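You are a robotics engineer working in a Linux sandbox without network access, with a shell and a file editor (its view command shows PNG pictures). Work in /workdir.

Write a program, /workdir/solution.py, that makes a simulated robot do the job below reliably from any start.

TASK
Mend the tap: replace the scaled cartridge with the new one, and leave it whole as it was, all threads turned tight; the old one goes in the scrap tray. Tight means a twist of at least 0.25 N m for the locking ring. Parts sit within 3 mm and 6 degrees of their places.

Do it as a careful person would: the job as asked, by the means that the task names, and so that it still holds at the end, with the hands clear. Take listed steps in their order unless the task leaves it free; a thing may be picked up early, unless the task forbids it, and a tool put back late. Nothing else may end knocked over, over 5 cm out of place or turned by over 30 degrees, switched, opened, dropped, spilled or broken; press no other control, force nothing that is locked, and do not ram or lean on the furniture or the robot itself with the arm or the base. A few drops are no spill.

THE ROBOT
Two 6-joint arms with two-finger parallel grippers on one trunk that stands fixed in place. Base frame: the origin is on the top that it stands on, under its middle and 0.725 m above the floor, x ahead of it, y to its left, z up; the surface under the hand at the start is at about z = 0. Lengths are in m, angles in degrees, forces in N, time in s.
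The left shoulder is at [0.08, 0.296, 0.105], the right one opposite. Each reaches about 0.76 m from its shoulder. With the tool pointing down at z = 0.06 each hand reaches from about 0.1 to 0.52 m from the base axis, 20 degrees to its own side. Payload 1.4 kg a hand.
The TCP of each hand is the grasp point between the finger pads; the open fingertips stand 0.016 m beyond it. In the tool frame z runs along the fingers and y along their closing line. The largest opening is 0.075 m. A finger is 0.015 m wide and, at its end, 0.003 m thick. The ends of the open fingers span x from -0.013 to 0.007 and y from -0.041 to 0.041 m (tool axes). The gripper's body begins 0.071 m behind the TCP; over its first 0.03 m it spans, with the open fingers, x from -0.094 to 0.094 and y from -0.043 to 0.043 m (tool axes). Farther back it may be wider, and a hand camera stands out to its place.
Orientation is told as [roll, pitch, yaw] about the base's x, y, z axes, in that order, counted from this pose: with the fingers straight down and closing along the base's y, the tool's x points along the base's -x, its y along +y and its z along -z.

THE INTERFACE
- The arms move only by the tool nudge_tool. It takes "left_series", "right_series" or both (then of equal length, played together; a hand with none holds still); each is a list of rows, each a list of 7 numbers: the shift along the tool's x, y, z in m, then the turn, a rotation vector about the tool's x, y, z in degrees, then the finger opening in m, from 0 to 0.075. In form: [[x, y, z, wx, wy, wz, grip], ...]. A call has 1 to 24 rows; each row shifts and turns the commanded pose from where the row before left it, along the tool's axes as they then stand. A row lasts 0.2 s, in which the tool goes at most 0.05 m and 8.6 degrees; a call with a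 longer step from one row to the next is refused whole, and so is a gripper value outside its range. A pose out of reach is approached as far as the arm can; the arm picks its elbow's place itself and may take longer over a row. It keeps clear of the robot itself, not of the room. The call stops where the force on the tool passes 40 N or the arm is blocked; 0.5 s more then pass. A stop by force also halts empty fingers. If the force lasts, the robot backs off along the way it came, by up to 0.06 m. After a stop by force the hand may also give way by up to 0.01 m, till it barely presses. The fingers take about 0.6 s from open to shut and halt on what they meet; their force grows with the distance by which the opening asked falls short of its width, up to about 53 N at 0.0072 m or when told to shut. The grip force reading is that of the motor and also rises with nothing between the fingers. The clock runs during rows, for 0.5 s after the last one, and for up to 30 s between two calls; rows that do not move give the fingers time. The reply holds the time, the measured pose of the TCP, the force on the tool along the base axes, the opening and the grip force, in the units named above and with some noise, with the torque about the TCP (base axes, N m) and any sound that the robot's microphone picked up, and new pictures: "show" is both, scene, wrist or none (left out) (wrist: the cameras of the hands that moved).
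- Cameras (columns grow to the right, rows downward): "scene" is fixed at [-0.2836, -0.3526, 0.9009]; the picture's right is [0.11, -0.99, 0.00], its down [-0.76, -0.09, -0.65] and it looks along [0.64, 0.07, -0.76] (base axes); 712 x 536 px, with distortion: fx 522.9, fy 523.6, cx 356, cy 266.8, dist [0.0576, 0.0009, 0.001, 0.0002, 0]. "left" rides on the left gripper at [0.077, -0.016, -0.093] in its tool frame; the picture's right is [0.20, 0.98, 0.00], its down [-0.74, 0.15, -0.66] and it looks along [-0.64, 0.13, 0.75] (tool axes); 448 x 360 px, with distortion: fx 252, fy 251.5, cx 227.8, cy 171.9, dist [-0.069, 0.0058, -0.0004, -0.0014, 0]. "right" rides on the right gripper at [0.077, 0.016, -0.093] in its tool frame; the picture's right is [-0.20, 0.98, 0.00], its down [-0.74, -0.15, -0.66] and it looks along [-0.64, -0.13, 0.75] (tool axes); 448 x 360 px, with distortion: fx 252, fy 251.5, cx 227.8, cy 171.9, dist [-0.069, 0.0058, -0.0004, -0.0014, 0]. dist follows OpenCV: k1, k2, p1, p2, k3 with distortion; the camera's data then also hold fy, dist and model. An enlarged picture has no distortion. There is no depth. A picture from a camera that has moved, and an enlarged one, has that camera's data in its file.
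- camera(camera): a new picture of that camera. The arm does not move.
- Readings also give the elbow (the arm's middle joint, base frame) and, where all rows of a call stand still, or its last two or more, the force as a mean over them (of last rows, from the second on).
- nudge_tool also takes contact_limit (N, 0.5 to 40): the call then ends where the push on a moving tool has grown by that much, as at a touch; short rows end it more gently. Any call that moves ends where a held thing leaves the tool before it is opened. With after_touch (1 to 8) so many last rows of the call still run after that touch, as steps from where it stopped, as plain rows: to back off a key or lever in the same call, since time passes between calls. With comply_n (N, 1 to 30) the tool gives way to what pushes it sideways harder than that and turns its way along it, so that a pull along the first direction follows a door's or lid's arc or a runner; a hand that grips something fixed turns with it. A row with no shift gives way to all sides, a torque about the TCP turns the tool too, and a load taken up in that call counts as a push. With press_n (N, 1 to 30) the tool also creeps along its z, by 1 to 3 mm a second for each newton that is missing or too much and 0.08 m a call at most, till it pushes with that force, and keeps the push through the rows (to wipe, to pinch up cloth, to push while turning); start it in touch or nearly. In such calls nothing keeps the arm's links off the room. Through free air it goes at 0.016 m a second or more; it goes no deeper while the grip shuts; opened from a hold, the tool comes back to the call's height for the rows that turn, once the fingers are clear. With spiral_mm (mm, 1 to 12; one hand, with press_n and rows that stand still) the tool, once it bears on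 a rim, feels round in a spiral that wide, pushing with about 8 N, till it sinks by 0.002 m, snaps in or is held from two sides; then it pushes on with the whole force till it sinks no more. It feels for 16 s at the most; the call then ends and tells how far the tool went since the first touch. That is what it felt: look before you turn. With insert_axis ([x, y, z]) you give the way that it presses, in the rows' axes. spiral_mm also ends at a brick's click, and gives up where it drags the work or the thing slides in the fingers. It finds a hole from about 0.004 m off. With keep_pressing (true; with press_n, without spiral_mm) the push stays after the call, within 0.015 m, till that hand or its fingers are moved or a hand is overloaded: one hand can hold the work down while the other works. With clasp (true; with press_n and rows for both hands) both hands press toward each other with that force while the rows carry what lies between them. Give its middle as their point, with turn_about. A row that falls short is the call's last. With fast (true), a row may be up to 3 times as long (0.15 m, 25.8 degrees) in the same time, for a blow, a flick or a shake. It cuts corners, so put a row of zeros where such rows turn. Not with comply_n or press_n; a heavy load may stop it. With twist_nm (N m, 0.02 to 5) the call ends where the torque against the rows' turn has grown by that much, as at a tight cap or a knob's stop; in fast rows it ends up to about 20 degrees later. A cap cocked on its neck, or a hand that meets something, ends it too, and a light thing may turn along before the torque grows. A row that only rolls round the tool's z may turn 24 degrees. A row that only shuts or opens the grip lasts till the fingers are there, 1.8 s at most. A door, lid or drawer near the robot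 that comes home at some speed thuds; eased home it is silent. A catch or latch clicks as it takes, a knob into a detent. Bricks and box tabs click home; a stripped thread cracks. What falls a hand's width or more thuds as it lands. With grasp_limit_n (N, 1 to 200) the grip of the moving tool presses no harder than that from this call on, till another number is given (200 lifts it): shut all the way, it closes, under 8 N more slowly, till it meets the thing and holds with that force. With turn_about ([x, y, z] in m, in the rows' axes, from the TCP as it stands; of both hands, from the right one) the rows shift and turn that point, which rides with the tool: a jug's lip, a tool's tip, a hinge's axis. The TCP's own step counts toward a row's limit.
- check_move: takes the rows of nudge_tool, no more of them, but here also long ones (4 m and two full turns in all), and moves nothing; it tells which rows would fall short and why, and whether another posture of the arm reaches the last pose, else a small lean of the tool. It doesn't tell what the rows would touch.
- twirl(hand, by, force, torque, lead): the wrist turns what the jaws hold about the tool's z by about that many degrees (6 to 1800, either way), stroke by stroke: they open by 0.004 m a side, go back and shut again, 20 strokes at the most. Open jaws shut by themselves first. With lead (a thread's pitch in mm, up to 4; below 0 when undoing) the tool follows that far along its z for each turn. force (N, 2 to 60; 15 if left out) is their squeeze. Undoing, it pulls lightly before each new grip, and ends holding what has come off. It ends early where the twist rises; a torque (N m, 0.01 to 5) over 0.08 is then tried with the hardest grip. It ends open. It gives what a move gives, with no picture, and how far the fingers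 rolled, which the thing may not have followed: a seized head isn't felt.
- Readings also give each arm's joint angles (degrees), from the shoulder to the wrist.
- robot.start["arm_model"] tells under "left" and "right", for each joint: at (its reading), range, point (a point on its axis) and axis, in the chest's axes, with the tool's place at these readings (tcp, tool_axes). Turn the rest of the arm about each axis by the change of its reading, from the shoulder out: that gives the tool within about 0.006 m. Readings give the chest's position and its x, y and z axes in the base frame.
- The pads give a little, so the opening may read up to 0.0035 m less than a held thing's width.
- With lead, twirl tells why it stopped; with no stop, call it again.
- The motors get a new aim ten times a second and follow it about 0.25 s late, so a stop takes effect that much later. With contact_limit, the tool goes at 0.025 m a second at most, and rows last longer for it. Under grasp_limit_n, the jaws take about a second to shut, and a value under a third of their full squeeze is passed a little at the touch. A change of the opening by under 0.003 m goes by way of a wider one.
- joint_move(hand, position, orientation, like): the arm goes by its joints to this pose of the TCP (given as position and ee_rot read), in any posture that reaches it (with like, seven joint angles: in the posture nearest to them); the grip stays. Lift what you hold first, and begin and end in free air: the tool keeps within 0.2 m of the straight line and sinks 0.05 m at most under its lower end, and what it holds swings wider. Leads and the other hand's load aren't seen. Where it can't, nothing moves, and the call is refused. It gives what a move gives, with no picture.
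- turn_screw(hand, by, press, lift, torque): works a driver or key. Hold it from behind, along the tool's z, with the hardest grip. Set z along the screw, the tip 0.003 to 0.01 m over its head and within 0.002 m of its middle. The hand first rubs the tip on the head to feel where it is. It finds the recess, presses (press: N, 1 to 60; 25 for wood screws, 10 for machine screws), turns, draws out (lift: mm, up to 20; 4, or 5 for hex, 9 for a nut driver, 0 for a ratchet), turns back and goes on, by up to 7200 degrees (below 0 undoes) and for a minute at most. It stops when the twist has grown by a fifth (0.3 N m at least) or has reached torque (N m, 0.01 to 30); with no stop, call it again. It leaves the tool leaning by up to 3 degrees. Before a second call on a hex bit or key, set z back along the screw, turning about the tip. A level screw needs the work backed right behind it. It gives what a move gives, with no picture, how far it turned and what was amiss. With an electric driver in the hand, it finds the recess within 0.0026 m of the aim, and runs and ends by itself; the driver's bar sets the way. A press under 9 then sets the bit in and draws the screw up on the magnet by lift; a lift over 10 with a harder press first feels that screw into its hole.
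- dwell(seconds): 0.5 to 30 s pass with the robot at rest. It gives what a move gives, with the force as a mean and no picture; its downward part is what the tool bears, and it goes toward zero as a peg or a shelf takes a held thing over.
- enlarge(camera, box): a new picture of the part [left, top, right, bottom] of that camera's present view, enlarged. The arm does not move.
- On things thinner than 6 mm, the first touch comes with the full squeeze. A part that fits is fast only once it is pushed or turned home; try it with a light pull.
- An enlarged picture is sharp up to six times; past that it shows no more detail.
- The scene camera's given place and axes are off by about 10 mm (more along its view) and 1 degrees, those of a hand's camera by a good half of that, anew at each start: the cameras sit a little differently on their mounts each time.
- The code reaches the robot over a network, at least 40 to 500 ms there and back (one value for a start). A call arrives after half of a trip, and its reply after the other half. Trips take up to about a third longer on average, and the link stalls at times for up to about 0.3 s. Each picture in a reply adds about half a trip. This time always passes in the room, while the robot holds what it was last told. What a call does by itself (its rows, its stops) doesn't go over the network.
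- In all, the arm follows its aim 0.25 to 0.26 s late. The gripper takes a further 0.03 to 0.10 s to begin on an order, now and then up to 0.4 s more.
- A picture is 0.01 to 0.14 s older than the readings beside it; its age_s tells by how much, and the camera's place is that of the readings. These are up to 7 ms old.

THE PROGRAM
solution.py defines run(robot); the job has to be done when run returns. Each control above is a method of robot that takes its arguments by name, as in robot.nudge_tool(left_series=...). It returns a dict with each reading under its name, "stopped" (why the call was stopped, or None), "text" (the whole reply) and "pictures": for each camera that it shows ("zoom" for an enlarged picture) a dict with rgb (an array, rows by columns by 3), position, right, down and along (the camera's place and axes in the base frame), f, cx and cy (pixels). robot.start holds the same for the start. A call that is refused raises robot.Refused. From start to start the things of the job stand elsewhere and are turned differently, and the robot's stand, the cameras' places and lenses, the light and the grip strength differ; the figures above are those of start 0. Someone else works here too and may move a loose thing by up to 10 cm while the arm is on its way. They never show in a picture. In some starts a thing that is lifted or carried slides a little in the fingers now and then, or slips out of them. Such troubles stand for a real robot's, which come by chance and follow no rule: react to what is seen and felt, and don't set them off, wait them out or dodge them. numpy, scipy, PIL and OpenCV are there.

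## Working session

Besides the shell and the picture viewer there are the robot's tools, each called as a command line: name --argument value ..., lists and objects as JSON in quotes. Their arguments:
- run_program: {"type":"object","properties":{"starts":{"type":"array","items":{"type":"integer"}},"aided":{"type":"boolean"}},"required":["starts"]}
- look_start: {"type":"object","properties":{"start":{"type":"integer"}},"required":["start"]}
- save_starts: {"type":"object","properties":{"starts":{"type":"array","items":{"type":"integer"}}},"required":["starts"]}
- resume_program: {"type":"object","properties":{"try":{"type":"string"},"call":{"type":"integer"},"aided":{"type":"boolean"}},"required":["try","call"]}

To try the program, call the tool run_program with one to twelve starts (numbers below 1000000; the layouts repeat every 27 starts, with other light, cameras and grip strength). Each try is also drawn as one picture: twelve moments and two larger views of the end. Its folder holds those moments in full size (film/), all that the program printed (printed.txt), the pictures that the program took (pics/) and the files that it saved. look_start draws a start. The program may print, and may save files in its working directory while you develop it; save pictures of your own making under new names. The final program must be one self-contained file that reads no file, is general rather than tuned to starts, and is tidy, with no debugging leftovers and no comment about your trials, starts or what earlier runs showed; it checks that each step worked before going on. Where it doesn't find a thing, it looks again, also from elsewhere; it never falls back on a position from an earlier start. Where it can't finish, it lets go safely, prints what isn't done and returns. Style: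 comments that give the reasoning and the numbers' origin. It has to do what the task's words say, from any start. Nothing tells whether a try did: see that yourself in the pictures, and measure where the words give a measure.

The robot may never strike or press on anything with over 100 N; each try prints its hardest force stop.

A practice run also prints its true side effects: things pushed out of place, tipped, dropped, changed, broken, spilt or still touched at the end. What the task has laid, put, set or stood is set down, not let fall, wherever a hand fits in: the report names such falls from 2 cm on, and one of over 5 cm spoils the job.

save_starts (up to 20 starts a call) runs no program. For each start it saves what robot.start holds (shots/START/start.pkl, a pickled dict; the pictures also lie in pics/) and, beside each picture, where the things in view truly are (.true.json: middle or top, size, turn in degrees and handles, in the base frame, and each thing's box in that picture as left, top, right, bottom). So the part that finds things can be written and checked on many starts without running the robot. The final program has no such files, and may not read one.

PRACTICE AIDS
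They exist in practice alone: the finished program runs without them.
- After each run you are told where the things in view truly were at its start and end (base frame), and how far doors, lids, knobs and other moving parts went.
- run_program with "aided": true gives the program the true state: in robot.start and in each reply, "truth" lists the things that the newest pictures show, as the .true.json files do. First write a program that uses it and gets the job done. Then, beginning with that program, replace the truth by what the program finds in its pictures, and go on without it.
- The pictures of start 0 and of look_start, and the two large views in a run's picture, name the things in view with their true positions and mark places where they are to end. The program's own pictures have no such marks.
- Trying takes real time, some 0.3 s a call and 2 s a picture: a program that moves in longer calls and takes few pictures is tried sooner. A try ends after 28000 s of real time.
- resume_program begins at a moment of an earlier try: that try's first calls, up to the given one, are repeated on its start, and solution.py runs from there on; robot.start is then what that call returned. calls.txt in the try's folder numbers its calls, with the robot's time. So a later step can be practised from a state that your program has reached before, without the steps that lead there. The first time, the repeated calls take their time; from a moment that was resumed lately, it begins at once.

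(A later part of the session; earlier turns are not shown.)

```bash
cd /workdir; ls runs/013_start10; wc runs/013_*/log.txt; cut -c1-230 runs/013_start10/log.txt | sed -n 1,150p
```

```text
calls.txt
film
film.png
log.pkl
log.txt
pics
printed.txt
solution.py
   302   5650  33024 runs/013_start0/log.txt
   636  11343  67651 runs/013_start10/log.txt
   309   5611  33326 runs/013_start14/log.txt
   237   3462  20403 runs/013_start19/log.txt
   210   3739  21804 runs/013_start5/log.txt
   255   4489  26483 runs/013_start9/log.txt
  1949  34294 202691 total
   0.0 FIND_TAP
   0.0  SEE_TAP scene
   0.0   fit v1  0.87/68 moved [ 3.  -3.7  5.5][-2.1  1.3  1.2] -> <[238.8 140.5   5.5][ -2.1   1.3 -88.8]>
   0.0   fit v1  0.64/113 moved [-0.1  0.1 -0.6][ 0.8 -0.4 -0.4] -> <[238.9 140.6   4.9][ -1.3   0.9 -89.1]>
   0.0   fit v1  0.73/88 moved [ 2.7 -1.8 -4.2][ 1.3 -0.   0.8] -> <[244.3 146.2  -4.2][ 1.3 -0.  90.8]>
   0.0   fit v1  0.58/96 moved [ 1.  -1.  -1.4][-0.2 -0.1 -0.1] -> <[245.3 147.1  -5.6][ 1.1 -0.2 90.6]>
   0.0  = <[238.9 140.6   4.9][ -1.3   0.9 -89.1]>
   0.0  HOVER left [238.9 140.6   4.9]
   5.6   #4 l 13r d=[ 132.8 -148.8  -70.9] w=[  8.5 -10.9  40.9] g=75  -> p=[216.7 160.9 164.8] e=[-0.3, -10.3, -41.5] F=[-0.2, -1.2, 0.2] Tz=0.05 o=74.9
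   5.6   CALIBRATE
   5.6    fit v2  1.00/69 moved [ 1.  -0.3 -3.2][0.2 0.2 0.1] -> <[ 6.5 -0.7  1.5][0.2 0.2 0.1]>
   5.6  SEE_TAP left
   5.6   fit v4  0.88/59 moved [ 0.3 -1.6 -0.8][-0.3  0.  -2.3] -> <[277.  154.3  -0.3][ -0.3   0.  -86.3]>
   5.6   fit v4  0.79/120 moved [-0.  -0.3  0.9][-0.2 -0.4 -0. ] -> <[276.6 154.3   0.6][ -0.5  -0.4 -86.3]>
   5.6   fit v4  0.56/69 moved [-0.2  1.9 -0. ][ 0.5  0.3 -2.3] -> <[276.7 154.3   0.5][ 0.5  0.3 93.7]>
   5.6   fit v4  0.57/78 moved [-0.  -0.1 -0.1][-0. -0.  0.] -> <[276.7 154.3   0.4][ 0.5  0.3 93.7]>
   5.6  = <[276.6 154.3   0.6][ -0.5  -0.4 -86.3]>
   5.6 FIND_NEW
   5.6  SEE_PART scene new cartridge [260. 110.   0.] 0.04
   5.6   fit v6 new_cartridge 0.07/7 moved [-0.4  1.3  0.6][-0.   0.1 -0. ] -> <[260.6  71.3 -11.4][-0.   0.1 -0. ]>
   5.6   fit v6 new_cartridge 0.12/13 moved [-1.9 -1.8 -2.4][ 0.4 -0.   0. ] -> <[226.1  68.2 -14.4][ 0.4 -0.   0. ]>
   5.6   fit v6 new_cartridge 0.08/8 moved [1.4 0.2 1. ][0.2 0.3 0. ] -> <[254.4  95.2   1. ][0.2 0.3 0. ]>
   5.6   fit v6 new_cartridge 0.06/6 moved [-1.5 -0.  -0.2][-0.4 -0.3 -0. ] -> <[250.5  82.   -0.2][-0.4 -0.3 -0. ]>
   5.6  SEE_PART scene new cartridge [235. 100.   0.] 0.04
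   5.6   fit v7 new_cartridge 0.08/8 moved [1.1 0.  0.5][ 1.1 -0.2 -0. ] -> <[196.1  60.   -5.5][ 1.1 -0.2 -0. ]>
   5.6   fit v7 new_cartridge 0.15/16 moved [ 0.5 -0.1  0.5][-0.7 -0.2  0. ] -> <[197.5 129.9  12.5][-0.7 -0.2  0. ]>
   5.6   fit v7 new_cartridge 0.15/16 moved [ 0.6 -0.5  0.1][-0.6 -0.5  0. ] -> <[195.6 139.5   0.1][-0.6 -0.5  0. ]>
   5.6   fit v7 new_cartridge 0.06/6 moved [-0.3 -0.1 -0.2][ 0.2  0.2 -0. ] -> <[253.7  60.9  -0.2][0.2 0.2 0. ]>
   5.6  SEE_PART scene new cartridge [115.  85.   0.] 0.04
   5.6   fit v8 new_cartridge 0.97/103 moved [ 3.1  5.5 -7.7][-0.1  1.   0.3] -> <[117.1  88.5  -1.7][-0.1  1.   0.3]>
   5.6   fit v8 new_cartridge 0.14/15 moved [0.3 0.5 0.3][ 0.5 -0.3 -0. ] -> <[101.3  45.5  12.3][ 0.5 -0.3 -0. ]>
   5.6   fit v8 new_cartridge 0.05/5 moved [ 0.5 -0.1  0. ][ 0.1 -0.3 -0. ] -> <[150.5 105.9   6. ][ 0.1 -0.3 -0. ]>
   5.6   fit v8 new_cartridge 0.07/7 moved [-0.5 -2.3 -1.3][-0.4 -0.1  0. ] -> <[142.5 122.7  -7.3][-0.4 -0.1  0. ]>
   5.6  = <[117.1  88.5  -1.7][-0.1  1.   0.3]>
   5.6 FIND_TRAY
   5.6 STRIP handle
   5.6  TAKE_OFF handle
   5.6   CHOOSE left handle <[277.3 155.   89.6][ -0.5  -0.4 -86.3]> (<[ 0.  0. 22.][180.   0. -90.]>,<[ 0.  0. 22.][ 180.    0. -105.]>,<[ 0.  0. 22.][180.   0. -75.]>,<[ 0.  0. 22.][-180.    0. -120.]>) .
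   5.6   = <[ 0.  0. 22.][ 180.    0. -105.]>
   5.6   TAKE left handle <[277.3 155.   89.6][ -0.5  -0.4 -86.3]> <[ 0.  0. 22.][ 180.    0. -105.]>
  12.8    #14 l 1r d=[0. 0. 0.] w=[0. 0. 0.] g=60  -> p=[216.3 160.8 164. ] e=[-0.2, -9.8, -41.6] F=[-0.8, 0.3, -0.5] Tz=0.0 o=59.9
  14.7    #15 l 6r d=[-52.3  27.4  32.1] w=[ -4.8   9.1 -30.2] g=60  -> p=[276.8 155.7 141.2] e=[-0.3, -0.1, -11.4] F=[-0.6, -0.4, -0.2] Tz=-0.03 o=59.9
  14.7    TRACK_TAP
  14.7     fit v10  0.88/140 moved [-0.1 -0.1  0.1][0.2 1.  0.1] -> <[276.9 152.4   1. ][ -0.2   0.6 -86.2]>
  16.0    #17 l 1r d=[-1.1 -4.  15.5] w=[-0.9  0.5 -0.3] g=60  -> p=[278.9 150.6 128.8] e=[0.0, 0.4, -11.0] F=[-0.9, 0.7, -0.5] Tz=0.01 o=59.9
  16.0    TRACK_TAP
  16.0     fit v11  0.82/120 moved [0.1 0.  0.5][ 0.1 -0.1 -0.4] -> <[276.2 151.2   0.9][ -0.1   0.4 -86.6]>
  17.3    #19 l 1r d=[ 2.6 -0.9 17. ] w=[-0.5 -0.2  0.5] g=60  -> p=[276.  151.2 110.4] e=[0.6, 0.5, -11.4] F=[2.7, -0.9, 0.4] Tz=0.03 o=59.9
  18.2    #20 l 1r d=[-0.5 -0.7 -1.5] w=[ 0.2 -0.3  0.2] g=60  -> p=[275.7 150.3 110.5] e=[0.7, 0.4, -11.7] F=[0.9, 0.0, -0.1] Tz=0.02 o=59.9
  18.2    TRACK_TAP
  18.2     fit v12  0.83/139 moved [-0.3 -0.2  0.8][0.1 0.1 0. ] -> <[275.9 151.1   1.6][ -0.    0.5 -86.6]>
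  19.5    #22 l 1r d=[-0.1  0.1 -1.9] w=[ 0.2 -0.2 -0.1] g=60  -> p=[275.5 150.2 111.3] e=[0.6, 0.4, -11.6] F=[-1.3, 0.6, -1.3] Tz=0.0 o=59.9
  20.4    #23 l 1r d=[-0.5 -0.  -1.3] w=[ 0.1 -0.3 -0. ] g=60  -> p=[275.9 150.2 112.3] e=[0.5, 0.3, -11.6] F=[-0.3, 0.4, -1.4] Tz=0.01 o=59.9
  22.0    #24 l 1r d=[0. 0. 0.] w=[0. 0. 0.] g=0 {'grasp_limit_n': 30} -> p=[276.3 150.  113.6] e=[0.4, -0.2, -11.6] F=[-1.5, 2.0, 0.3] Tz=-0.03 o=42.9
  22.0   LIFT left <[275.9 151.1   1.6][ -0.    0.5 -86.6]> 0.116
  23.5    #25 l 4r d=[ -0.2  -0.  -25.7] w=[-0.  0.  0.] g=0  -> p=[277.  150.4 136.6] e=[0.4, -0.2, -11.5] F=[-0.9, 1.7, -2.8] Tz=0.0 o=42.9 heard: pop
  23.5   TRACK_HELD left
  23.5    fit v13 handle 0.93/55 moved [-0.5 -1.5 -0.7][-1.6  0.5 -0. ] -> <[276.  150.6 114.4][ -1.1   0.8 -86.5]>
  23.5  PARK left (left)
  23.5   FREE_SPOTS (left) handle
  23.5   = ([320. 325.   0.],[200. -10.   0.],[210. 510.   0.],[245. 575.   0.])
  23.5   SET_DOWN left [320. 325.   0.]
  26.6    #28 l 9r d=[-30.3 175.9 -30.6] w=[ -3.  -10.5 -16.2] g=0  -> p=[318.6 323.8 165.1] e=[0.2, -10.0, 5.3] F=[-1.6, -1.4, -2.0] Tz=0.01 o=42.9
  28.1    #30 l 3r d=[ 13.    1.  122.1] w=[-0.2  8.8 -0.2] g=0  -> p=[324.1 326.4  46.6] e=[0.2, -1.6, 5.4] F=[0.1, -0.6, -0.2] Tz=0.01 o=42.9
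  28.1    TRACK_HELD left
  28.1     fit v15 handle 0.81/48 moved [-0.2  0.2 -0.3][0.2 0.1 0.1] -> <[324.1 326.   23.8][  0.4   0.3 -69.6]>
  29.3    #32 l 1r d=[ 4.2 -0.6 11.7] w=[-0.   0.7 -0. ] g=0  -> p=[319.7 325.7  34.2] e=[0.1, -0.9, 5.5] F=[-2.6, -0.1, -0.9] Tz=-0.02 o=42.9
  29.3    PRESS [   -0.    -0. -1000.] 0.04 5
  31.0     #33 l 4r d=[ 0.2 -0.  15. ] w=[0. 0. 0.] g=0 {'contact_limit': 5} -> p=[320.4 325.   24.1] e=[0.2, -1.0, 5.4] F=[0.8, 0.0, 0.3] Tz=0.0 o=42.9 stopped in row 4 (left hand): the force on the tool changed by as much as was
  32.1     #34 l 4r d=[ 0.9  0.7 15. ] w=[ 0.1  0.1 -0.1] g=0 {'contact_limit': 5} -> p=[320.3 325.   24.1] e=[0.2, -1.0, 5.4] F=[0.9, -0.5, 0.2] Tz=-0.04 o=42.9 stopped in row 2 (left hand): the force on the tool changed by as mu
  32.1    = True
  32.1    LET_GO left
  33.1     #35 l 1r d=[0. 0. 0.] w=[0. 0. 0.] g=58  -> p=[319.4 325.1  24.2] e=[0.0, -0.8, 5.4] F=[-0.2, -0.1, -0.6] Tz=0.02 o=58.4
  34.4     #36 l 3r d=[ -0.6  -0.2 -31. ] w=[0. 0. 0.] g=58  -> p=[317.1 323.7  52.2] e=[0.1, -0.2, 5.5] F=[0.4, -0.1, -1.6] Tz=-0.03 o=58.4
  34.4    = <[319.4 325.2   1.4][ -0.2   0.5 -69.5]>
  34.4   = True
  34.4 STRIP cover dome
  34.4  TAKE_OFF cover dome
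  34.4   CHOOSE left cover dome <[276.  150.6  53.6][ -0.    0.5 -86.6]> (<[ 0.  0. 24.][180.   0. 180.]>,<[ 0.  0. 24.][-180.    0. -165.]>,<[ 0.  0. 24.][ 180.    0. -150.]>,<[ 0.  0. 24.][-180.    0. -135.]>) .
  34.4   = <[ 0.  0. 24.][-180.    0. -120.]>
  34.4   TAKE left cover dome <[276.  150.6  53.6][ -0.    0.5 -86.6]> <[ 0.  0. 24.][-180.    0. -120.]>
  35.9    #38 l 1r d=[0. 0. 0.] w=[0. 0. 0.] g=73  -> p=[317.5 324.3  53.3] e=[0.1, -0.4, 5.6] F=[0.3, -0.5, -1.2] Tz=0.03 o=73.1
  39.0    #39 l 12r d=[  17.8 -174.3  -61.8] w=[ 6.3  1.2 31.3] g=73  -> p=[277.4 150.1 118.9] e=[0.2, -0.5, -26.9] F=[1.0, 0.0, 1.1] Tz=-0.02 o=73.1
  39.0    TRACK_TAP
  39.0     fit v16  0.97/106 moved [0.2 0.  0.2][ 0.2 -0.1  0.1] -> <[275.6 150.9   1.5][  0.2   0.4 -86.5]>
  40.6    #41 l 2r d=[ 2.5 -0.6 27.7] w=[-0.2  0.6 -0.4] g=73  -> p=[274.3 151.2  90. ] e=[0.7, 0.3, -26.3] F=[0.5, 0.8, 1.5] Tz=-0.05 o=73.1
  40.6    TRACK_TAP
  40.6     fit v17  0.99/108 moved [ 0.3 -0.3  0.7][-0.   0.1 -0. ] -> <[275.1 151.3   1.8][  0.2   0.5 -86.5]>
  41.8    #43 l 1r d=[-0.6 -0.7 12.1] w=[ 0.2 -0.3  0.2] g=73  -> p=[275.  150.5  77.9] e=[0.5, 0.0, -26.3] F=[0.1, 1.0, 1.8] Tz=-0.03 o=73.1
  41.8    TRACK_TAP
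  41.8     fit v18  0.98/101 moved [-0.  -0.1 -0.5][-0.1 -0.1  0. ] -> <[275.3 150.7   1.6][  0.1   0.4 -86.5]>
  43.9    #45 l 1r d=[0. 0. 0.] w=[0. 0. 0.] g=0 {'grasp_limit_n': 30} -> p=[274.8 150.2  78. ] e=[0.4, 0.0, -26.3] F=[-0.2, 0.6, 0.1] Tz=0.02 o=56.1
  43.9   LIFT left <[275.3 150.7   1.6][  0.1   0.4 -86.5]> 0.116
  46.4    #46 l 9r d=[ -0.1  -0.  -64.1] w=[-0.  0.  0.] g=0  -> p=[274.5 149.5 137.6] e=[0.5, 0.7, -26.5] F=[-0.8, 0.0, -0.5] Tz=0.03 o=56.1 heard: pop
  47.2    #47 l 1r d=[-0.   0.3 -4.4] w=[ 0.1 -0.7 -0.2] g=0  -> p=[274.9 149.  141.1] e=[0.5, 0.1, -26.2] F=[-0.4, 0.9, -1.8] Tz=0.0 o=56.1
  47.2   TRACK_HELD left
  47.2    fit v19 dome 0.95/88 moved [-0.4 -0.8  1.2][ 0.4 -0.1  0. ] -> <[274.2 149.5 117.8][  0.4   0.4 -86.3]>
  47.2  PARK left (left)
  47.2   FREE_SPOTS (left) cover dome
  47.2   = ([200. -10.   0.],[325. 455.   0.],[275. 450.   0.],[425. 245.   0.])
  47.2   SET_DOWN left [200. -10.   0.]
  51.0    #50 l 11r d=[ -58.8 -129.9   -9.6] w=[ 8.7 -9.3 38.8] g=0  -> p=[199.7 -10.1 167.3] e=[0.0, -10.1, -65.5] F=[-1.5, 4.7, -3.6] Tz=0.04 o=55.6
  52.5    #52 l 3r d=[ 13.4  -0.7 123.5] w=[-0.3 10.7  0.3] g=0  -> p=[199.5 -13.5  45.6] e=[0.5, 0.0, -65.8] F=[0.1, -1.5, 0.5] Tz=-0.04 o=55.6
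  52.5    TRACK_HELD left
  52.5     fit v21 dome 0.88/82 moved [-0.4 -0.7 -0.5][-0.4  0.1 -0.1] -> <[199.8 -11.5  22.2][   0.1    0.5 -126. ]>
  53.7    #54 l 1r d=[ 1.3  0.8 10.2] w=[ 0.1 -0.  -0.2] g=0  -> p=[199.4 -11.8  35.6] e=[0.5, 0.1, -65.7] F=[0.7, 0.1, 1.2] Tz=0.04 o=55.6
  53.7    PRESS [   -0.    -0. -1000.] 0.04 5
  55.1     #55 l 4r d=[-0.  -0.1 15. ] w=[0. 0. 0.] g=0 {'contact_limit': 5} -> p=[199.  -10.6  30. ] e=[0.5, 0.2, -65.6] F=[-0.5, -1.0, -0.7] Tz=0.03 o=55.6 stopped in row 3 (left hand): the force on the tool changed by as much a
  56.4     #56 l 4r d=[-1.3 -0.3 15. ] w=[-0.  -0.1  0.1] g=0 {'contact_limit': 5} -> p=[199.2 -10.2  30. ] e=[0.5, 0.3, -65.6] F=[0.3, -0.6, 0.1] Tz=0.01 o=55.6 stopped in row 3 (left hand): the force on the tool changed by as mu
  56.4    = True
  56.4    LET_GO left
  57.4     #57 l 1r d=[0. 0. 0.] w=[0. 0. 0.] g=71  -> p=[199.1 -10.   29.8] e=[0.5, 0.3, -65.6] F=[0.4, -1.5, -0.8] Tz=0.02 o=70.9
  58.7     #58 l 3r d=[ -0.2   0.  -38. ] w=[0. 0. 0.] g=71  -> p=[200.   -9.2  64.1] e=[0.5, 0.8, -65.6] F=[0.0, 0.7, -1.5] Tz=0.02 o=70.9
  58.7    = <[198.3  -7.9   6.3][  -0.3    0.7 -125.8]>
  58.7   = True
  58.7 STRIP locking ring
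  58.7  TAKE_OFF locking ring
  58.7   CHOOSE left locking ring <[275.2 150.3  57.6][  0.1   0.4 -86.5]> (<[ 0.  0. 22.][180.   0. 180.]>,<[ 0.  0. 22.][-180.    0. -165.]>,<[ 0.  0. 22.][ 180.    0. -150.]>,<[ 0.  0. 22.][-180.    0. -135.]>) .
  58.7   = <[ 0.  0. 22.][-180.    0. -120.]>
  58.7   TAKE left locking ring <[275.2 150.3  57.6][  0.1   0.4 -86.5]> <[ 0.  0. 22.][-180.    0. -120.]>
  60.1    #60 l 1r d=[0. 0. 0.] w=[0. 0. 0.] g=66  -> p=[199.7  -9.6  64.5] e=[0.5, 0.7, -65.8] F=[0.3, -0.3, -1.3] Tz=-0.02 o=65.6
  63.6    #61 l 14r d=[ 77.9 133.9 -59. ] w=[ -8.1  -1.2 -38.6] g=66  -> p=[275.4 148.9 113.9] e=[0.0, -0.6, -26.8] F=[0.7, -0.7, 0.1] Tz=0.01 o=65.6
  63.6    TRACK_TAP
  63.6     fit v22  0.94/130 moved [-0.1  0.  -0.2][ 0.2 -0.1  0.2] -> <[276.  152.1   1.8][  0.3   0.3 -86.3]>
  65.1    #63 l 2r d=[ 1.6  2.6 20.5] w=[-0.4  0.5 -0.6] g=66  -> p=[275.  151.4  92.8] e=[0.5, 0.4, -26.4] F=[-2.7, 0.4, -1.3] Tz=-0.07 o=65.6
  65.1    TRACK_TAP
  65.1     fit v23  0.92/123 moved [0.  0.2 0.1][0.  0.1 0. ] -> <[275.8 152.2   1.6][  0.3   0.4 -86.2]>
  66.4    #65 l 1r d=[ 0.1  0.3 13.3] w=[ 0.  -0.4 -0.2] g=66  -> p=[275.7 152.2  78.3] e=[0.4, -0.1, -26.0] F=[3.1, -2.2, 0.5] Tz=0.0 o=65.6
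  67.3    #66 l 1r d=[ 0.1 -0.6 -1.3] w=[-0.1 -0.   0.2] g=66  -> p=[275.2 151.7  78.4] e=[0.7, -0.1, -26.2] F=[2.5, -1.2, 0.9] Tz=-0.03 o=65.6
  67.3    TRACK_TAP
  67.3     fit v24  0.91/120 moved [-0.3 -0.3  0.6][ 0.   0.  -0.3] -> <[275.1 150.9   2.1][  0.4   0.4 -86.5]>
  68.5    #68 l 1r d=[ 0.3 -1.6 -1.5] w=[0.2 0.  0.3] g=66  -> p=[274.4 151.6  78.6] e=[0.6, 0.1, -26.2] F=[-2.7, 0.6, -0.7] Tz=0.0 o=65.6
  69.4    #69 l 1r d=[-0.7 -1.  -1.5] w=[ 0.1 -0.2  0.3] g=66  -> p=[274.5 151.4  79.2] e=[0.6, 0.0, -26.3] F=[-3.1, 0.9, -1.6] Tz=0.03 o=65.6
  71.0    #70 l 1r d=[0. 0. 0.] w=[0. 0. 0.] g=0 {'grasp_limit_n': 50} -> p=[273.7 150.5  80.1] e=[0.6, 0.0, -26.4] F=[-0.7, 0.9, -0.4] Tz=0.02 o=49.5
  71.0   UNSCREW
  73.1    #71 l 7r d=[0. 0. 0.] w=[  0.    0.  -91.4] g=0  -> p=[278.  151.3  79.1] e=[0.0, -1.6, 64.6] F=[3.3, -0.3, 1.7] Tz=-0.06 o=49.3
  74.3    #72 l 3r d=[  0.   0. -10.] w=[0. 0. 0.] g=0  -> p=[277.2 151.9  79.2] e=[0.3, -1.6, 64.6] F=[-0.7, 0.8, -8.0] Tz=-0.02 o=49.3
  75.2    #73 l 1r d=[0. 0. 9.] w=[0. 0. 0.] g=0  -> p=[278.  151.2  79.1] e=[0.1, -1.6, 64.6] F=[0.7, 0.7, 0.2] Tz=-0.02 o=49.3
  75.2    REGRIP_RING -100
  76.3     #74 l 1r d=[0. 0. 0.] w=[0. 0. 0.] g=68  -> p=[277.2 150.5  79.6] e=[0.0, -1.2, 64.6] F=[1.9, -1.0, 0.8] Tz=-0.02 o=68.4
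  78.8     #75 l 9r d=[0. 0. 0.] w=[  0.    0.  199.2] g=68  -> p=[275.9 149.8  81.4] e=[-0.1, 0.5, -133.7] F=[0.9, 0.4, 0.5] Tz=0.05 o=68.4
  78.8     TRACK_TAP
  78.8      fit v25  0.80/96 moved [0.3 0.2 4. ][-0.2 -0.3 -0. ] -> <[275.9 154.6   2.9][  0.1   0.1 -86.5]>
  80.0     #77 l 1r d=[ 2.6 -5.1  0.8] w=[ 0.1 -0.1 -0. ] g=68  -> p=[272.4 153.5  81. ] e=[-0.1, 0.5, -134.4] F=[2.1, -1.6, 0.9] Tz=-0.01 o=68.4
  80.9     #78 l 1r d=[2.9 1.7 0.1] w=[-0.1 -0.3 -0.4] g=68  -> p=[274.7 156.5  80.4] e=[-0.2, 0.2, -134.1] F=[-0.5, 0.4, -0.8] Tz=0.0 o=68.4
  82.5     #79 l 1r d=[0. 0. 0.] w=[0. 0. 0.] g=0 {'grasp_limit_n': 50} -> p=[274.8 156.2  80.4] e=[-0.1, 0.2, -134.2] F=[-2.2, 1.6, 0.2] Tz=-0.07 o=49.8
  86.2    #80 l 15r d=[0. 0. 0.] w=[   0.     0.  -200.3] g=0  -> p=[278.5 153.   79.3] e=[-0.3, 0.1, 65.6] F=[-1.9, 0.6, 0.3] Tz=-0.08 o=49.8
  87.5    #81 l 3r d=[  0.   0. -10.] w=[0. 0. 0.] g=0  -> p=[278.  153.5  79.7] e=[-0.1, 0.2, 65.7] F=[-0.6, -1.4, -9.4] Tz=-0.08 o=49.8
  88.4    #82 l 1r d=[0. 0. 9.] w=[0. 0. 0.] g=0  -> p=[278.6 153.   79.4] e=[-0.3, 0.1, 65.7] F=[2.0, -0.4, 0.6] Tz=-0.04 o=49.8
  88.4    REGRIP_RING -100
```

View /workdir/runs/013_start10/film.png

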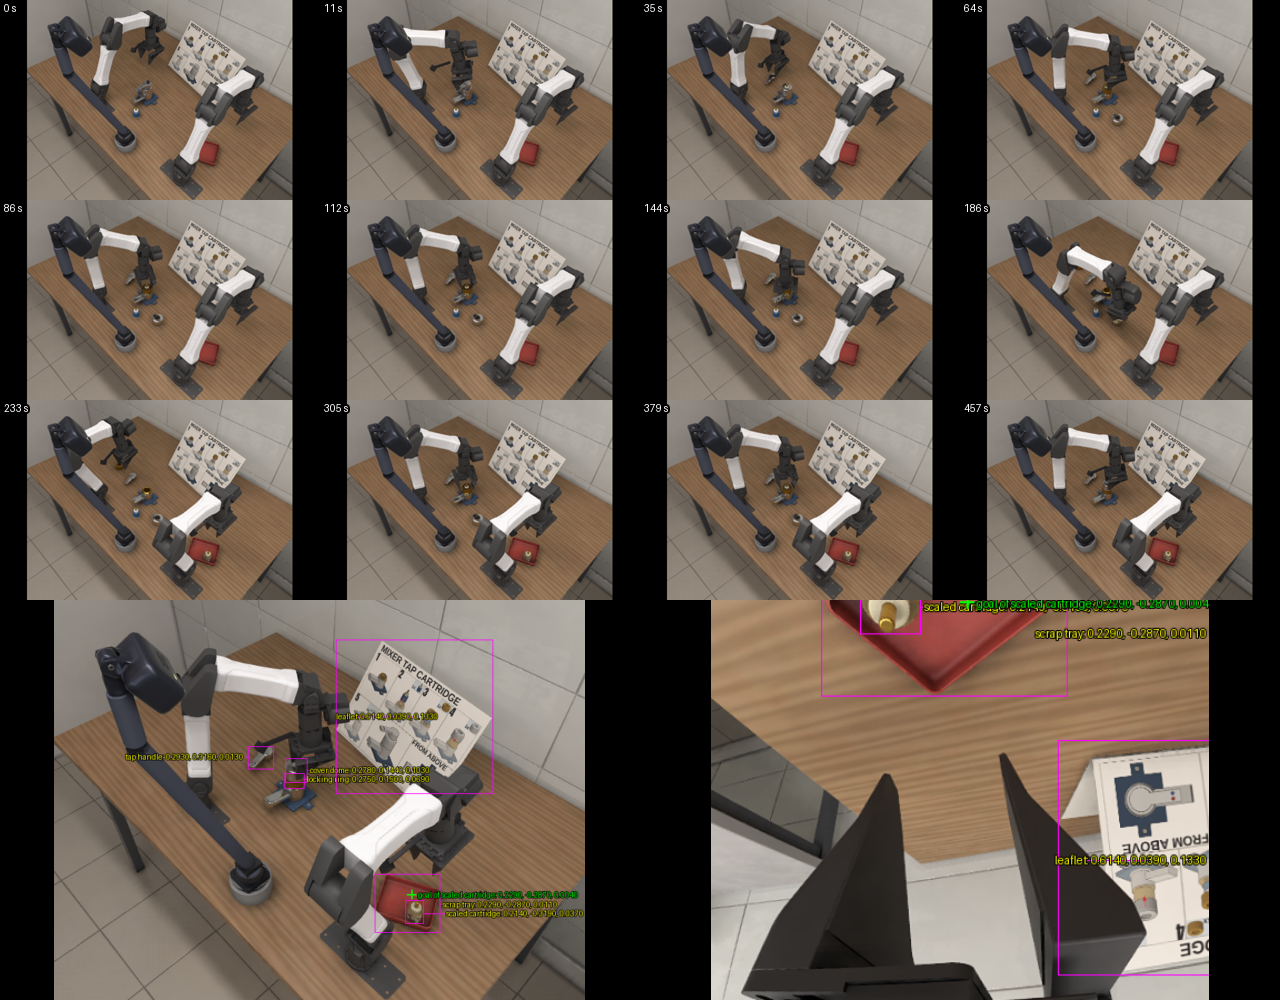

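```bash
cd /workdir; cat > dev/lg.sh <<'E'
#!/bin/bash
# lg.sh run from to : compact log between times
awk -v a=$2 -v b=$3 '$1+0>=a && $1+0<=b || $1!~/^[0-9.]+$/' runs/$1/log.txt | sed -E 's/ +/ /g; s/\[ /[/g; s/ \]/]/g; s/([0-9])\.([] ])/\1\2/g; s/-0([] ])/0\1/g; s/d=\[0 0 0\] //; s/w=\[0 0 0\] //; s/, / /g; s/\(<\[.*>\) \.//; s/stopped in row ([0-9]+) .*/STOP\1/; s/\{.contact_limit.: ([0-9.]+)\}/cl\1/; s/\{.grasp_limit_n.: ([0-9]+)\}/gl\1/; s/\{.twist_nm.: ([0-9.]+)\}/tw\1/; s/moved //' | grep -v -E '^ ?[0-9.]+ (TRACK_TAP|TRACK_HELD.*|FREE_SPOTS.*|= True)$' | cut -c1-${4:-170}
E
chmod +x dev/lg.sh; dev/lg.sh 013_start10 235 310
```

```text
 236.4 #195 l 12r d=[5.8 -234.7 1.4] w=[15.3 4 73.6] g=49 -> p=[108.8 118 164] e=[-0.1 -10.1 -74.7] F=[-0.6 0.8 -1.5] Tz=-0.02 o=48.6
 236.4 CALIBRATE
 236.4 SEE_PART left new cartridge [117.1 88.5 0] 0.04
 236.4 fit v50 new_cartridge 0.94/98 [0.7 -2.4 -2.7][-0.6 1.2 0] -> <[149.8 97.1 3.3][-0.8 0.7 0]>
 236.4 fit v50 new_cartridge 0.09/10 [-1.9 -0.3 0.1][-0.8 0.1 0] -> <[136.2 128.2 12.1][-1 -0.4 0]>
 236.4 = <[149.8 97.1 3.3][-0.8 0.7 0]>
 236.4 CHOOSE left new cartridge <[149.8 97.1 3.3][-0.8 0.7 0]> (<[0 0 39][180 0 180]>,<[0 0 39][-180 0 -165]>,<[0 0 39][180 0 -150]>,<[0 0 39][-180 0 -135]>) None
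 236.4 = <[0 0 39][180 0 120]>
 236.4 TAKE left new cartridge <[149.8 97.1 3.3][-0.8 0.7 0]> <[0 0 39][180 0 120]>
 238.5 #199 l 1r g=51 -> p=[108.9 117.6 164.2] e=[-0.2 -10.1 -74.5] F=[0.6 1.0 -2.3] Tz=0.03 o=53.7
 239.9 #200 l 4r d=[-22.4 34.7 75.6] w=[-1.7 9.7 -14.4] g=51 -> p=[151 96.3 96.4] e=[-0.6 -0.7 -60.6] F=[-1.0 -1.9 1.5] Tz=0.03 o=50.5
 239.9 fit v51 new_cartridge 0.90/95 [-0.8 -0.9 0.2][0.5 -0.7 0] -> <[149 96.2 3.5][-0.2 0.1 0]>
 241.4 #202 l 2r d=[0.9 -1.9 39.2] w=[-0.4 0.5 -0.6] g=51 -> p=[148.8 96.6 56.8] e=[-0.5 -0.2 -59.8] F=[0.4 -0.4 1.5] Tz=-0.05 o=50.5
 241.4 fit v52 new_cartridge 0.94/96 [-1.3 -0.5 0.3][0 0.1 0] -> <[147.7 95.7 3.8][-0.2 0.1 0]>
 242.6 #204 l 1r d=[0.5 -2 14.3] w=[-0.3 0.2 0.2] g=51 -> p=[146.8 96.5 42.7] e=[-0.3 0.2 -59.8] F=[0.3 -0.6 0.8] Tz=-0.03 o=50.5
 243.5 #205 l 1r d=[-1.1 0.6 -0.1] w=[-0.1 -0.3 0.2] g=51 -> p=[147.3 96.4 42.4] e=[-0.1 0.2 -60.0] F=[0.2 2.1 0.2] Tz=0.05 o=50.5
 243.5 fit v53 new_cartridge 0.90/92 [-0.6 -0.3 -0.5][0.2 0.1 0] -> <[147.2 95.4 3.3][0 0.2 0]>
 244.7 #207 l 1r d=[-0.5 -1.2 -0.1] w=[0.1 0 0.1] g=51 -> p=[146.6 95.9 42.3] e=[-0.2 0.1 -60.0] F=[0.5 -1.1 0.4] Tz=-0.02 o=50.5
 246.2 #208 l 1r g=0 gl30 -> p=[147.9 95.6 41.8] e=[-0.1 0.1 -59.8] F=[-0.2 2.0 0.2] Tz=-0.01 o=33.8
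 246.2 LIFT left <[147.2 95.4 3.3][0 0.2 0]> 0.025
 247.6 #209 l 4r d=[0 0 -25.5] g=0 -> p=[146.6 96.3 63.1] e=[-0.2 0.5 -60.0] F=[0.2 -0.1 -1.5] Tz=-0.01 o=33.8
 248.5 #210 l 1r d=[-1.2 0.8 -4.2] w=[-0.1 -0.4 -0.2] g=0 -> p=[147.6 95 67.4] e=[-0.1 0.3 -59.9] F=[0.9 -1.3 -1.0] Tz=-0.04 o=33.8
 248.5 fit v54 new_cartridge 0.87/65 [-0.7 1.4 0.9][0.1 0.1 0.1] -> <[148.2 95.9 29.5][0.2 0.2 0.1]>
 248.5 PUT_ON new cartridge
 248.5 CHOOSE left new cartridge <[274.8 150.6 43.8][0.5 0.2 -86.6]> 
 248.5 = <[0.7 0.1 38.1][179.9 -0.1 -120.1]>
 252.2 #213 l 12r d=[-46.1 117.4 -45.8] w=[-7.4 -1.5 -32.6] g=0 -> p=[272 148 124.9] e=[0.0 -1.3 -27.0] F=[2.6 -1.7 1.4] Tz=-0.07 o=33.8
 252.2 fit v55 new_cartridge 0.91/68 [0 0 0.1][-0.1 0 0] -> <[272.8 148.7 86.6][-1.1 -0.6 33.2]>
 252.2 fit v56 0.95/130 [0.3 0 -0.7][-0.2 0 0.3] -> <[276 152.4 1.4][0.3 0.2 -86.3]>
 254.1 #216 l 2r d=[-1.4 4.1 15.2] w=[-0.4 1 -0.5] g=0 -> p=[275.7 150.7 108.9] e=[0.2 -0.1 -26.2] F=[1.5 -1.2 0.6] Tz=0.02 o=33.8
 254.1 fit v57 new_cartridge 0.92/69 [0 0 0.1][-0.1 0 0] -> <[275.3 151.2 71][0 -0.3 33.9]>
 254.1 fit v58 0.95/134 [0 0 0][0 0.1 0] -> <[276 152.4 1.4][0.3 0.3 -86.3]>
 255.7 #219 l 1r d=[0 0.8 4.6] w=[-0.2 0 0.2] g=0 -> p=[276.2 151.9 104.3] e=[0.6 0.1 -26.1] F=[-0.1 0.2 -0.1] Tz=-0.03 o=33.8
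 256.6 #220 l 1r d=[-0.2 -0.5 0.1] w=[0.2 -0.2 0.3] g=0 -> p=[276.5 151.7 104.1] e=[0.5 0.1 -26.5] F=[-0.6 0.5 0.1] Tz=0.01 o=33.8
 256.6 PRESS [5.1 5.2 -1000] 0.032 5
 258.1 #221 l 4r d=[-0.1 0 15] g=0 cl5 -> p=[276.2 151.5 90] e=[0.4 0.1 -26.5] F=[0.4 -0.4 0.3] Tz=0.02 o=33.8
 259.6 #222 l 4r d=[-0.3 0.4 15] w=[-0.1 0 0] g=0 cl5 -> p=[275.9 151.8 82.1] e=[0.4 0.2 -26.6] F=[-0.1 0.3 0.9] Tz=-0.03 o=33.8 STOP4
 260.9 #223 l 4r d=[-0.7 0.3 15] w=[-0.1 -0.1 -0.1] g=0 cl5 -> p=[275.8 151.8 82.1] e=[0.4 0.2 -26.6] F=[-0.6 0.1 0.4] Tz=0.0 o=33.8 STOP3
 260.9 LET_GO left
 262.0 #224 l 1r g=49 -> p=[276.4 152.7 82.2] e=[0.6 0.1 -26.6] F=[-0.8 0.5 -0.1] Tz=0.0 o=48.5
 263.5 #225 l 4r d=[0 0.2 -53] g=49 -> p=[276.8 152.2 132.1] e=[0.6 0.5 -26.7] F=[0.3 0.7 -0.8] Tz=0.01 o=48.5
 263.5 = <[275.1 152.5 44.3][0.3 -0.3 33.5]>
 263.5 SITS new cartridge
 263.5 fit v59 0.96/132 [0 0 0.2][0 0.1 -0.1] -> <[276 152.4 1.6][0.3 0.4 -86.4]>
 263.5 fit v59 0.91/68 [-0.4 0.3 0.4][0 -0.1 0] -> <[276.1 152.5 44][0.4 0.3 -86.4]>
 263.5 fit v59 0.91/68 [-0.4 0.3 -3.4][0.1 -0.1 0] -> <[276 152.6 44.2][0.4 0.3 -86.4]>
 263.5 fit v59 0.28/21 [-0.4 0.2 0.1][-0.1 -0.1 0] -> <[275.9 152.5 51.8][0.2 0.2 -86.4]>
 263.5 fit v59 0.22/16 [-0.4 0.1 -0.3][-0.1 -0.1 0] -> <[275.8 152.4 56.3][0.3 0.2 -86.4]>
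 263.5 fit v59 0.08/6 [0 0 0.5][0 -0.1 0] -> <[275.6 152 63.1][0.4 0.3 -86.4]>
 263.5 = (0.0003801,-0.0006901)
 263.5 PRINT new cartridge sits (np.float64(0.0003800918881585874) np.float64(-0.0006900904695560356))
 263.5 REFIT locking ring
 263.5 PICK_UP left locking ring
 263.5 LOCATE left locking ring
 263.5 HOVER left [324.2 456.7 0]
 267.8 #228 l 13r d=[-18.4 284.5 -33.2] w=[-11.3 -11.2 -55.9] g=49 -> p=[296.6 440.2 167.7] e=[-0.1 -10.4 30.7] F=[-1.6 -2.3 -2.7] Tz=-0.02 o=48.5
 267.8 CALIBRATE
 267.8 SEE_PART left locking ring [324.2 456.7 0] 0.04
 267.8 fit v61 ring 0.88/127 [-1.9 -0.9 2.6][-0.5 1.2 -0.1] -> <[323.3 459.7 -3.4][-0.1 1.4 0]>
 267.8 fit v61 ring 0.06/9 [1.1 1.1 2.2][0.1 0.2 0] -> <[320.3 497.7 -3.8][0.5 0.4 0]>
 267.8 = <[323.3 459.7 -3.4][-0.1 1.4 0]>
 267.8 CHOOSE left locking ring <[323.3 459.7 -3.4][-0.1 1.4 0]> (<[0 0 22][180 0 180]>,<[0 0 22][-180 0 -165]>,<[0 0 22][180 0 -150]>,<[0 0 22][-180 0 -135]>) None
 267.8 = <[0 0 22][180 0 -150]>
 267.8 TAKE left locking ring <[323.3 459.7 -3.4][-0.1 1.4 0]> <[0 0 22][180 0 -150]>
 269.8 #232 l 1r g=66 -> p=[296.6 440.5 167.9] e=[-0.1 -10.4 30.7] F=[0.3 -0.5 -0.3] Tz=0.01 o=65.4
 271.2 #233 l 4r d=[-19.9 1.6 126.5] w=[-0.6 11.6 0.8] g=66 -> p=[326.3 462 49.4] e=[0.6 0.7 30.2] F=[0.6 -0.3 0.9] Tz=0.0 o=65.4
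 271.2 fit v62 ring 0.87/123 [0.8 -4.2 2.2][0.6 0.5 0] -> <[324.2 455.5 -1.2][0.5 1.9 0]>
 272.4 #235 l 1r d=[3.7 -4.9 14.2] w=[-0.7 0.7 0.2] g=66 -> p=[324.7 455.7 34.6] e=[1.0 1.7 29.7] F=[1.9 3.0 0.9] Tz=-0.02 o=65.4
 272.4 fit v63 ring 0.87/122 [-0.1 -0.3 0.8][0.2 0 0] -> <[324.1 455.2 -0.4][0.7 1.9 0]>
 273.6 #237 l 1r d=[-1 0 12.4] w=[-0.5 -0.5 -0.4] g=66 -> p=[324.3 455.8 21.7] e=[1.7 1.3 30.2] F=[-2.3 0.0 -0.1] Tz=0.04 o=65.4
 274.5 #238 l 1r d=[0 -1 0] w=[0.1 0 0.2] g=66 -> p=[324.5 454.2 21.5] e=[1.7 1.4 30.1] F=[-3.2 -1.0 -0.6] Tz=0.01 o=65.4
 274.5 fit v64 ring 0.87/117 [-0.3 -0.1 0.2][0.1 -0.1 0] -> <[323.8 455.1 -0.2][0.8 1.8 0]>
 275.6 #240 l 1r d=[-0.5 0.9 -0.5] w=[0.1 -0.2 0.1] g=66 -> p=[324.9 455.3 21.1] e=[1.6 1.2 30.0] F=[1.4 0.5 -0.3] Tz=0.0 o=65.4
 277.2 #241 l 1r g=0 gl50 -> p=[324.9 455.1 20.9] e=[1.6 1.2 30.0] F=[-0.2 -0.5 -0.5] Tz=0.0 o=48.9
 277.2 LIFT left <[323.8 455.1 -0.2][0.8 1.8 0]> 0.025
 278.7 #242 l 4r d=[0 0 -25.2] g=0 -> p=[324.7 454.9 40.6] e=[1.7 2.0 29.9] F=[-0.4 -0.8 -1.4] Tz=0.0 o=48.9
 279.6 #243 l 1r d=[-0.6 -0.5 -5.5] w=[0.1 -0.8 -0.1] g=0 -> p=[325.7 455.4 46.5] e=[1.6 0.9 30.0] F=[1.6 0.5 -1.1] Tz=0.01 o=48.9
 279.6 fit v65 ring 0.95/104 [0.1 0.4 0.2][0.1 0 -0.1] -> <[324.7 455.4 25.4][1 1.7 -0.2]>
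 279.6 PUT_ON locking ring
 279.6 CHOOSE left locking ring <[275.7 152 57.6][0.3 0.4 -86.4]> 
 279.6 = <[0.3 0.3 21.1][-179.9 -0.1 -119.9]>
 284.5 #246 l 17r d=[76.5 -280.2 -113.8] w=[12.8 -0.3 54.7] g=0 -> p=[276.3 151 150.1] e=[0.5 -0.6 -26.2] F=[-3.2 2.5 -2.5] Tz=-0.01 o=48.9
 284.5 fit v66 ring 0.95/105 [0 0 0][0.1 0 0] -> <[276.9 150.9 129][0.9 0 -56.4]>
 284.5 fit v67 0.96/131 [-0.2 0.1 -0.2][0 0 -0.1] -> <[276 152.1 1.4][0.3 0.3 -86.5]>
 286.3 #249 l 2r d=[1.6 -0.1 11.5] w=[0.3 0.4 0.1] g=0 -> p=[274.9 150.1 140.1] e=[0.4 0.0 -26.4] F=[2.7 -0.6 1.2] Tz=-0.03 o=48.9
 287.2 #250 l 1r d=[-0.2 1 1.7] w=[0.1 -0.1 0] g=0 -> p=[275.8 151 137.9] e=[0.4 0.0 -26.3] F=[0.5 -1.6 0.1] Tz=-0.01 o=48.9
 288.9 #251 l 5r d=[0.2 -0.2 40.4] w=[0.1 -0.1 0.1] g=0 -> p=[275.5 150.6 99] e=[0.4 -0.2 -26.3] F=[-0.5 -0.1 -0.4] Tz=0.03 o=48.9
 289.8 #252 l 1r d=[0.1 0.6 1.5] w=[0.1 0.1 0.1] g=0 -> p=[275.3 151.4 96.8] e=[0.4 -0.1 -26.3] F=[0.1 -0.1 0.7] Tz=0.01 o=48.9
 289.8 fit v68 ring 0.87/96 [-0.1 -0.1 0.1][-0.1 0 0] -> <[275.7 151.8 76.1][0.5 0.1 -56.4]>
 289.8 fit v69 0.97/124 [0 0.1 0.3][0.1 -0.1 0.2] -> <[276 152.2 1.7][0.4 0.2 -86.3]>
 291.4 #255 l 1r d=[0.1 -0.1 4.4] w=[0.1 0 -0.1] g=0 -> p=[275.4 151.8 92.6] e=[0.1 -0.2 -26.2] F=[-0.1 -1.5 -0.4] Tz=0.0 o=48.9
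 292.2 #256 l 1r d=[-0.5 -0.2 -0.1] w=[-0.2 0 0] g=0 -> p=[275.8 151.9 92.3] e=[0.1 -0.2 -26.2] F=[0.0 -0.2 -0.4] Tz=0.05 o=48.9
 293.1 #257 l 1r d=[-0.2 -0.5 -0.4] w=[-0.2 0 0] g=0 -> p=[275.4 151 92.5] e=[0.2 -0.2 -26.3] F=[2.6 -0.3 0.3] Tz=-0.06 o=48.9
 294.0 #258 l 1r d=[-0.2 0.5 -0.2] w=[-0.1 0 -0.1] g=0 -> p=[275.7 151.8 92.4] e=[0.1 -0.2 -26.2] F=[-0.7 -0.2 -1.1] Tz=0.01 o=48.9
 294.0 PRESS [5.8 4.6 -999.8] 0.023 5
 295.6 #259 l 4r d=[0 0.1 15] g=0 cl5 -> p=[275.3 150.9 82.2] e=[0.0 -0.2 -26.1] F=[0.9 -0.5 -0.5] Tz=-0.01 o=48.9 STOP4
 296.9 #260 l 4r d=[0 1.1 15] w=[-0.1 0 0.1] g=0 cl5 -> p=[275.4 150.9 82.2] e=[0.0 -0.3 -26.0] F=[0.5 -0.7 -0.6] Tz=0.01 o=48.9 STOP3
 296.9 SCREW_DOWN
 297.8 #261 l 1r d=[0 0 3] g=0 -> p=[275.3 150.6 82] e=[0.1 -0.3 -26.2] F=[-0.4 0.8 1.9] Tz=0.01 o=48.9
 301.2 #262 l 14r w=[0 0 108.6] g=0 tw0.45 -> p=[274.1 154.6 82.6] e=[-0.6 0.3 -134.1] F=[1.2 -0.8 3.8] Tz=0.08 o=48.9
 301.2 REGRIP_RING 100
 302.3 #263 l 1r g=68 -> p=[276.4 152.3 82.5] e=[0.1 0.3 -134.4] F=[0.6 -0.8 1.4] Tz=0.06 o=67.8
 304.8 #264 l 9r w=[0 0 -200] g=68 -> p=[276.5 150 79.1] e=[0.0 -0.6 64.2] F=[2.7 -1.8 2.5] Tz=-0.02 o=67.8
 304.8 fit v70 0.79/84 [-0.7 -0.6 -1.9][-0.3 0.1 0] -> <[278.8 152.8 0.5][0.1 0.4 -86.3]>
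 306.0 #266 l 1r d=[-3 -1 -3.6] w=[0.1 0.2 0] g=68 -> p=[277.3 153.9 81] e=[-0.1 -0.5 65.0] F=[-0.6 -0.6 -0.1] Tz=0.02 o=67.8
 306.9 #267 l 1r d=[0.8 -2 -1.4] w=[-0.2 0.1 0.5] g=68 -> p=[278.7 152.8 83.8] e=[-0.1 -0.3 64.9] F=[-1.5 0.3 -0.2] Tz=0.01 o=67.8
 308.5 #268 l 1r g=0 gl50 -> p=[278.7 152.5 83.8] e=[-0.2 -0.3 64.8] F=[-0.5 -0.3 0.3] Tz=0.01 o=49.5
 309.4 #269 l 1r d=[0 0 3] g=0 -> p=[278.7 152.3 83.6] e=[-0.2 -0.3 64.8] F=[-1.5 0.6 1.7] Tz=0.02 o=49.5
```

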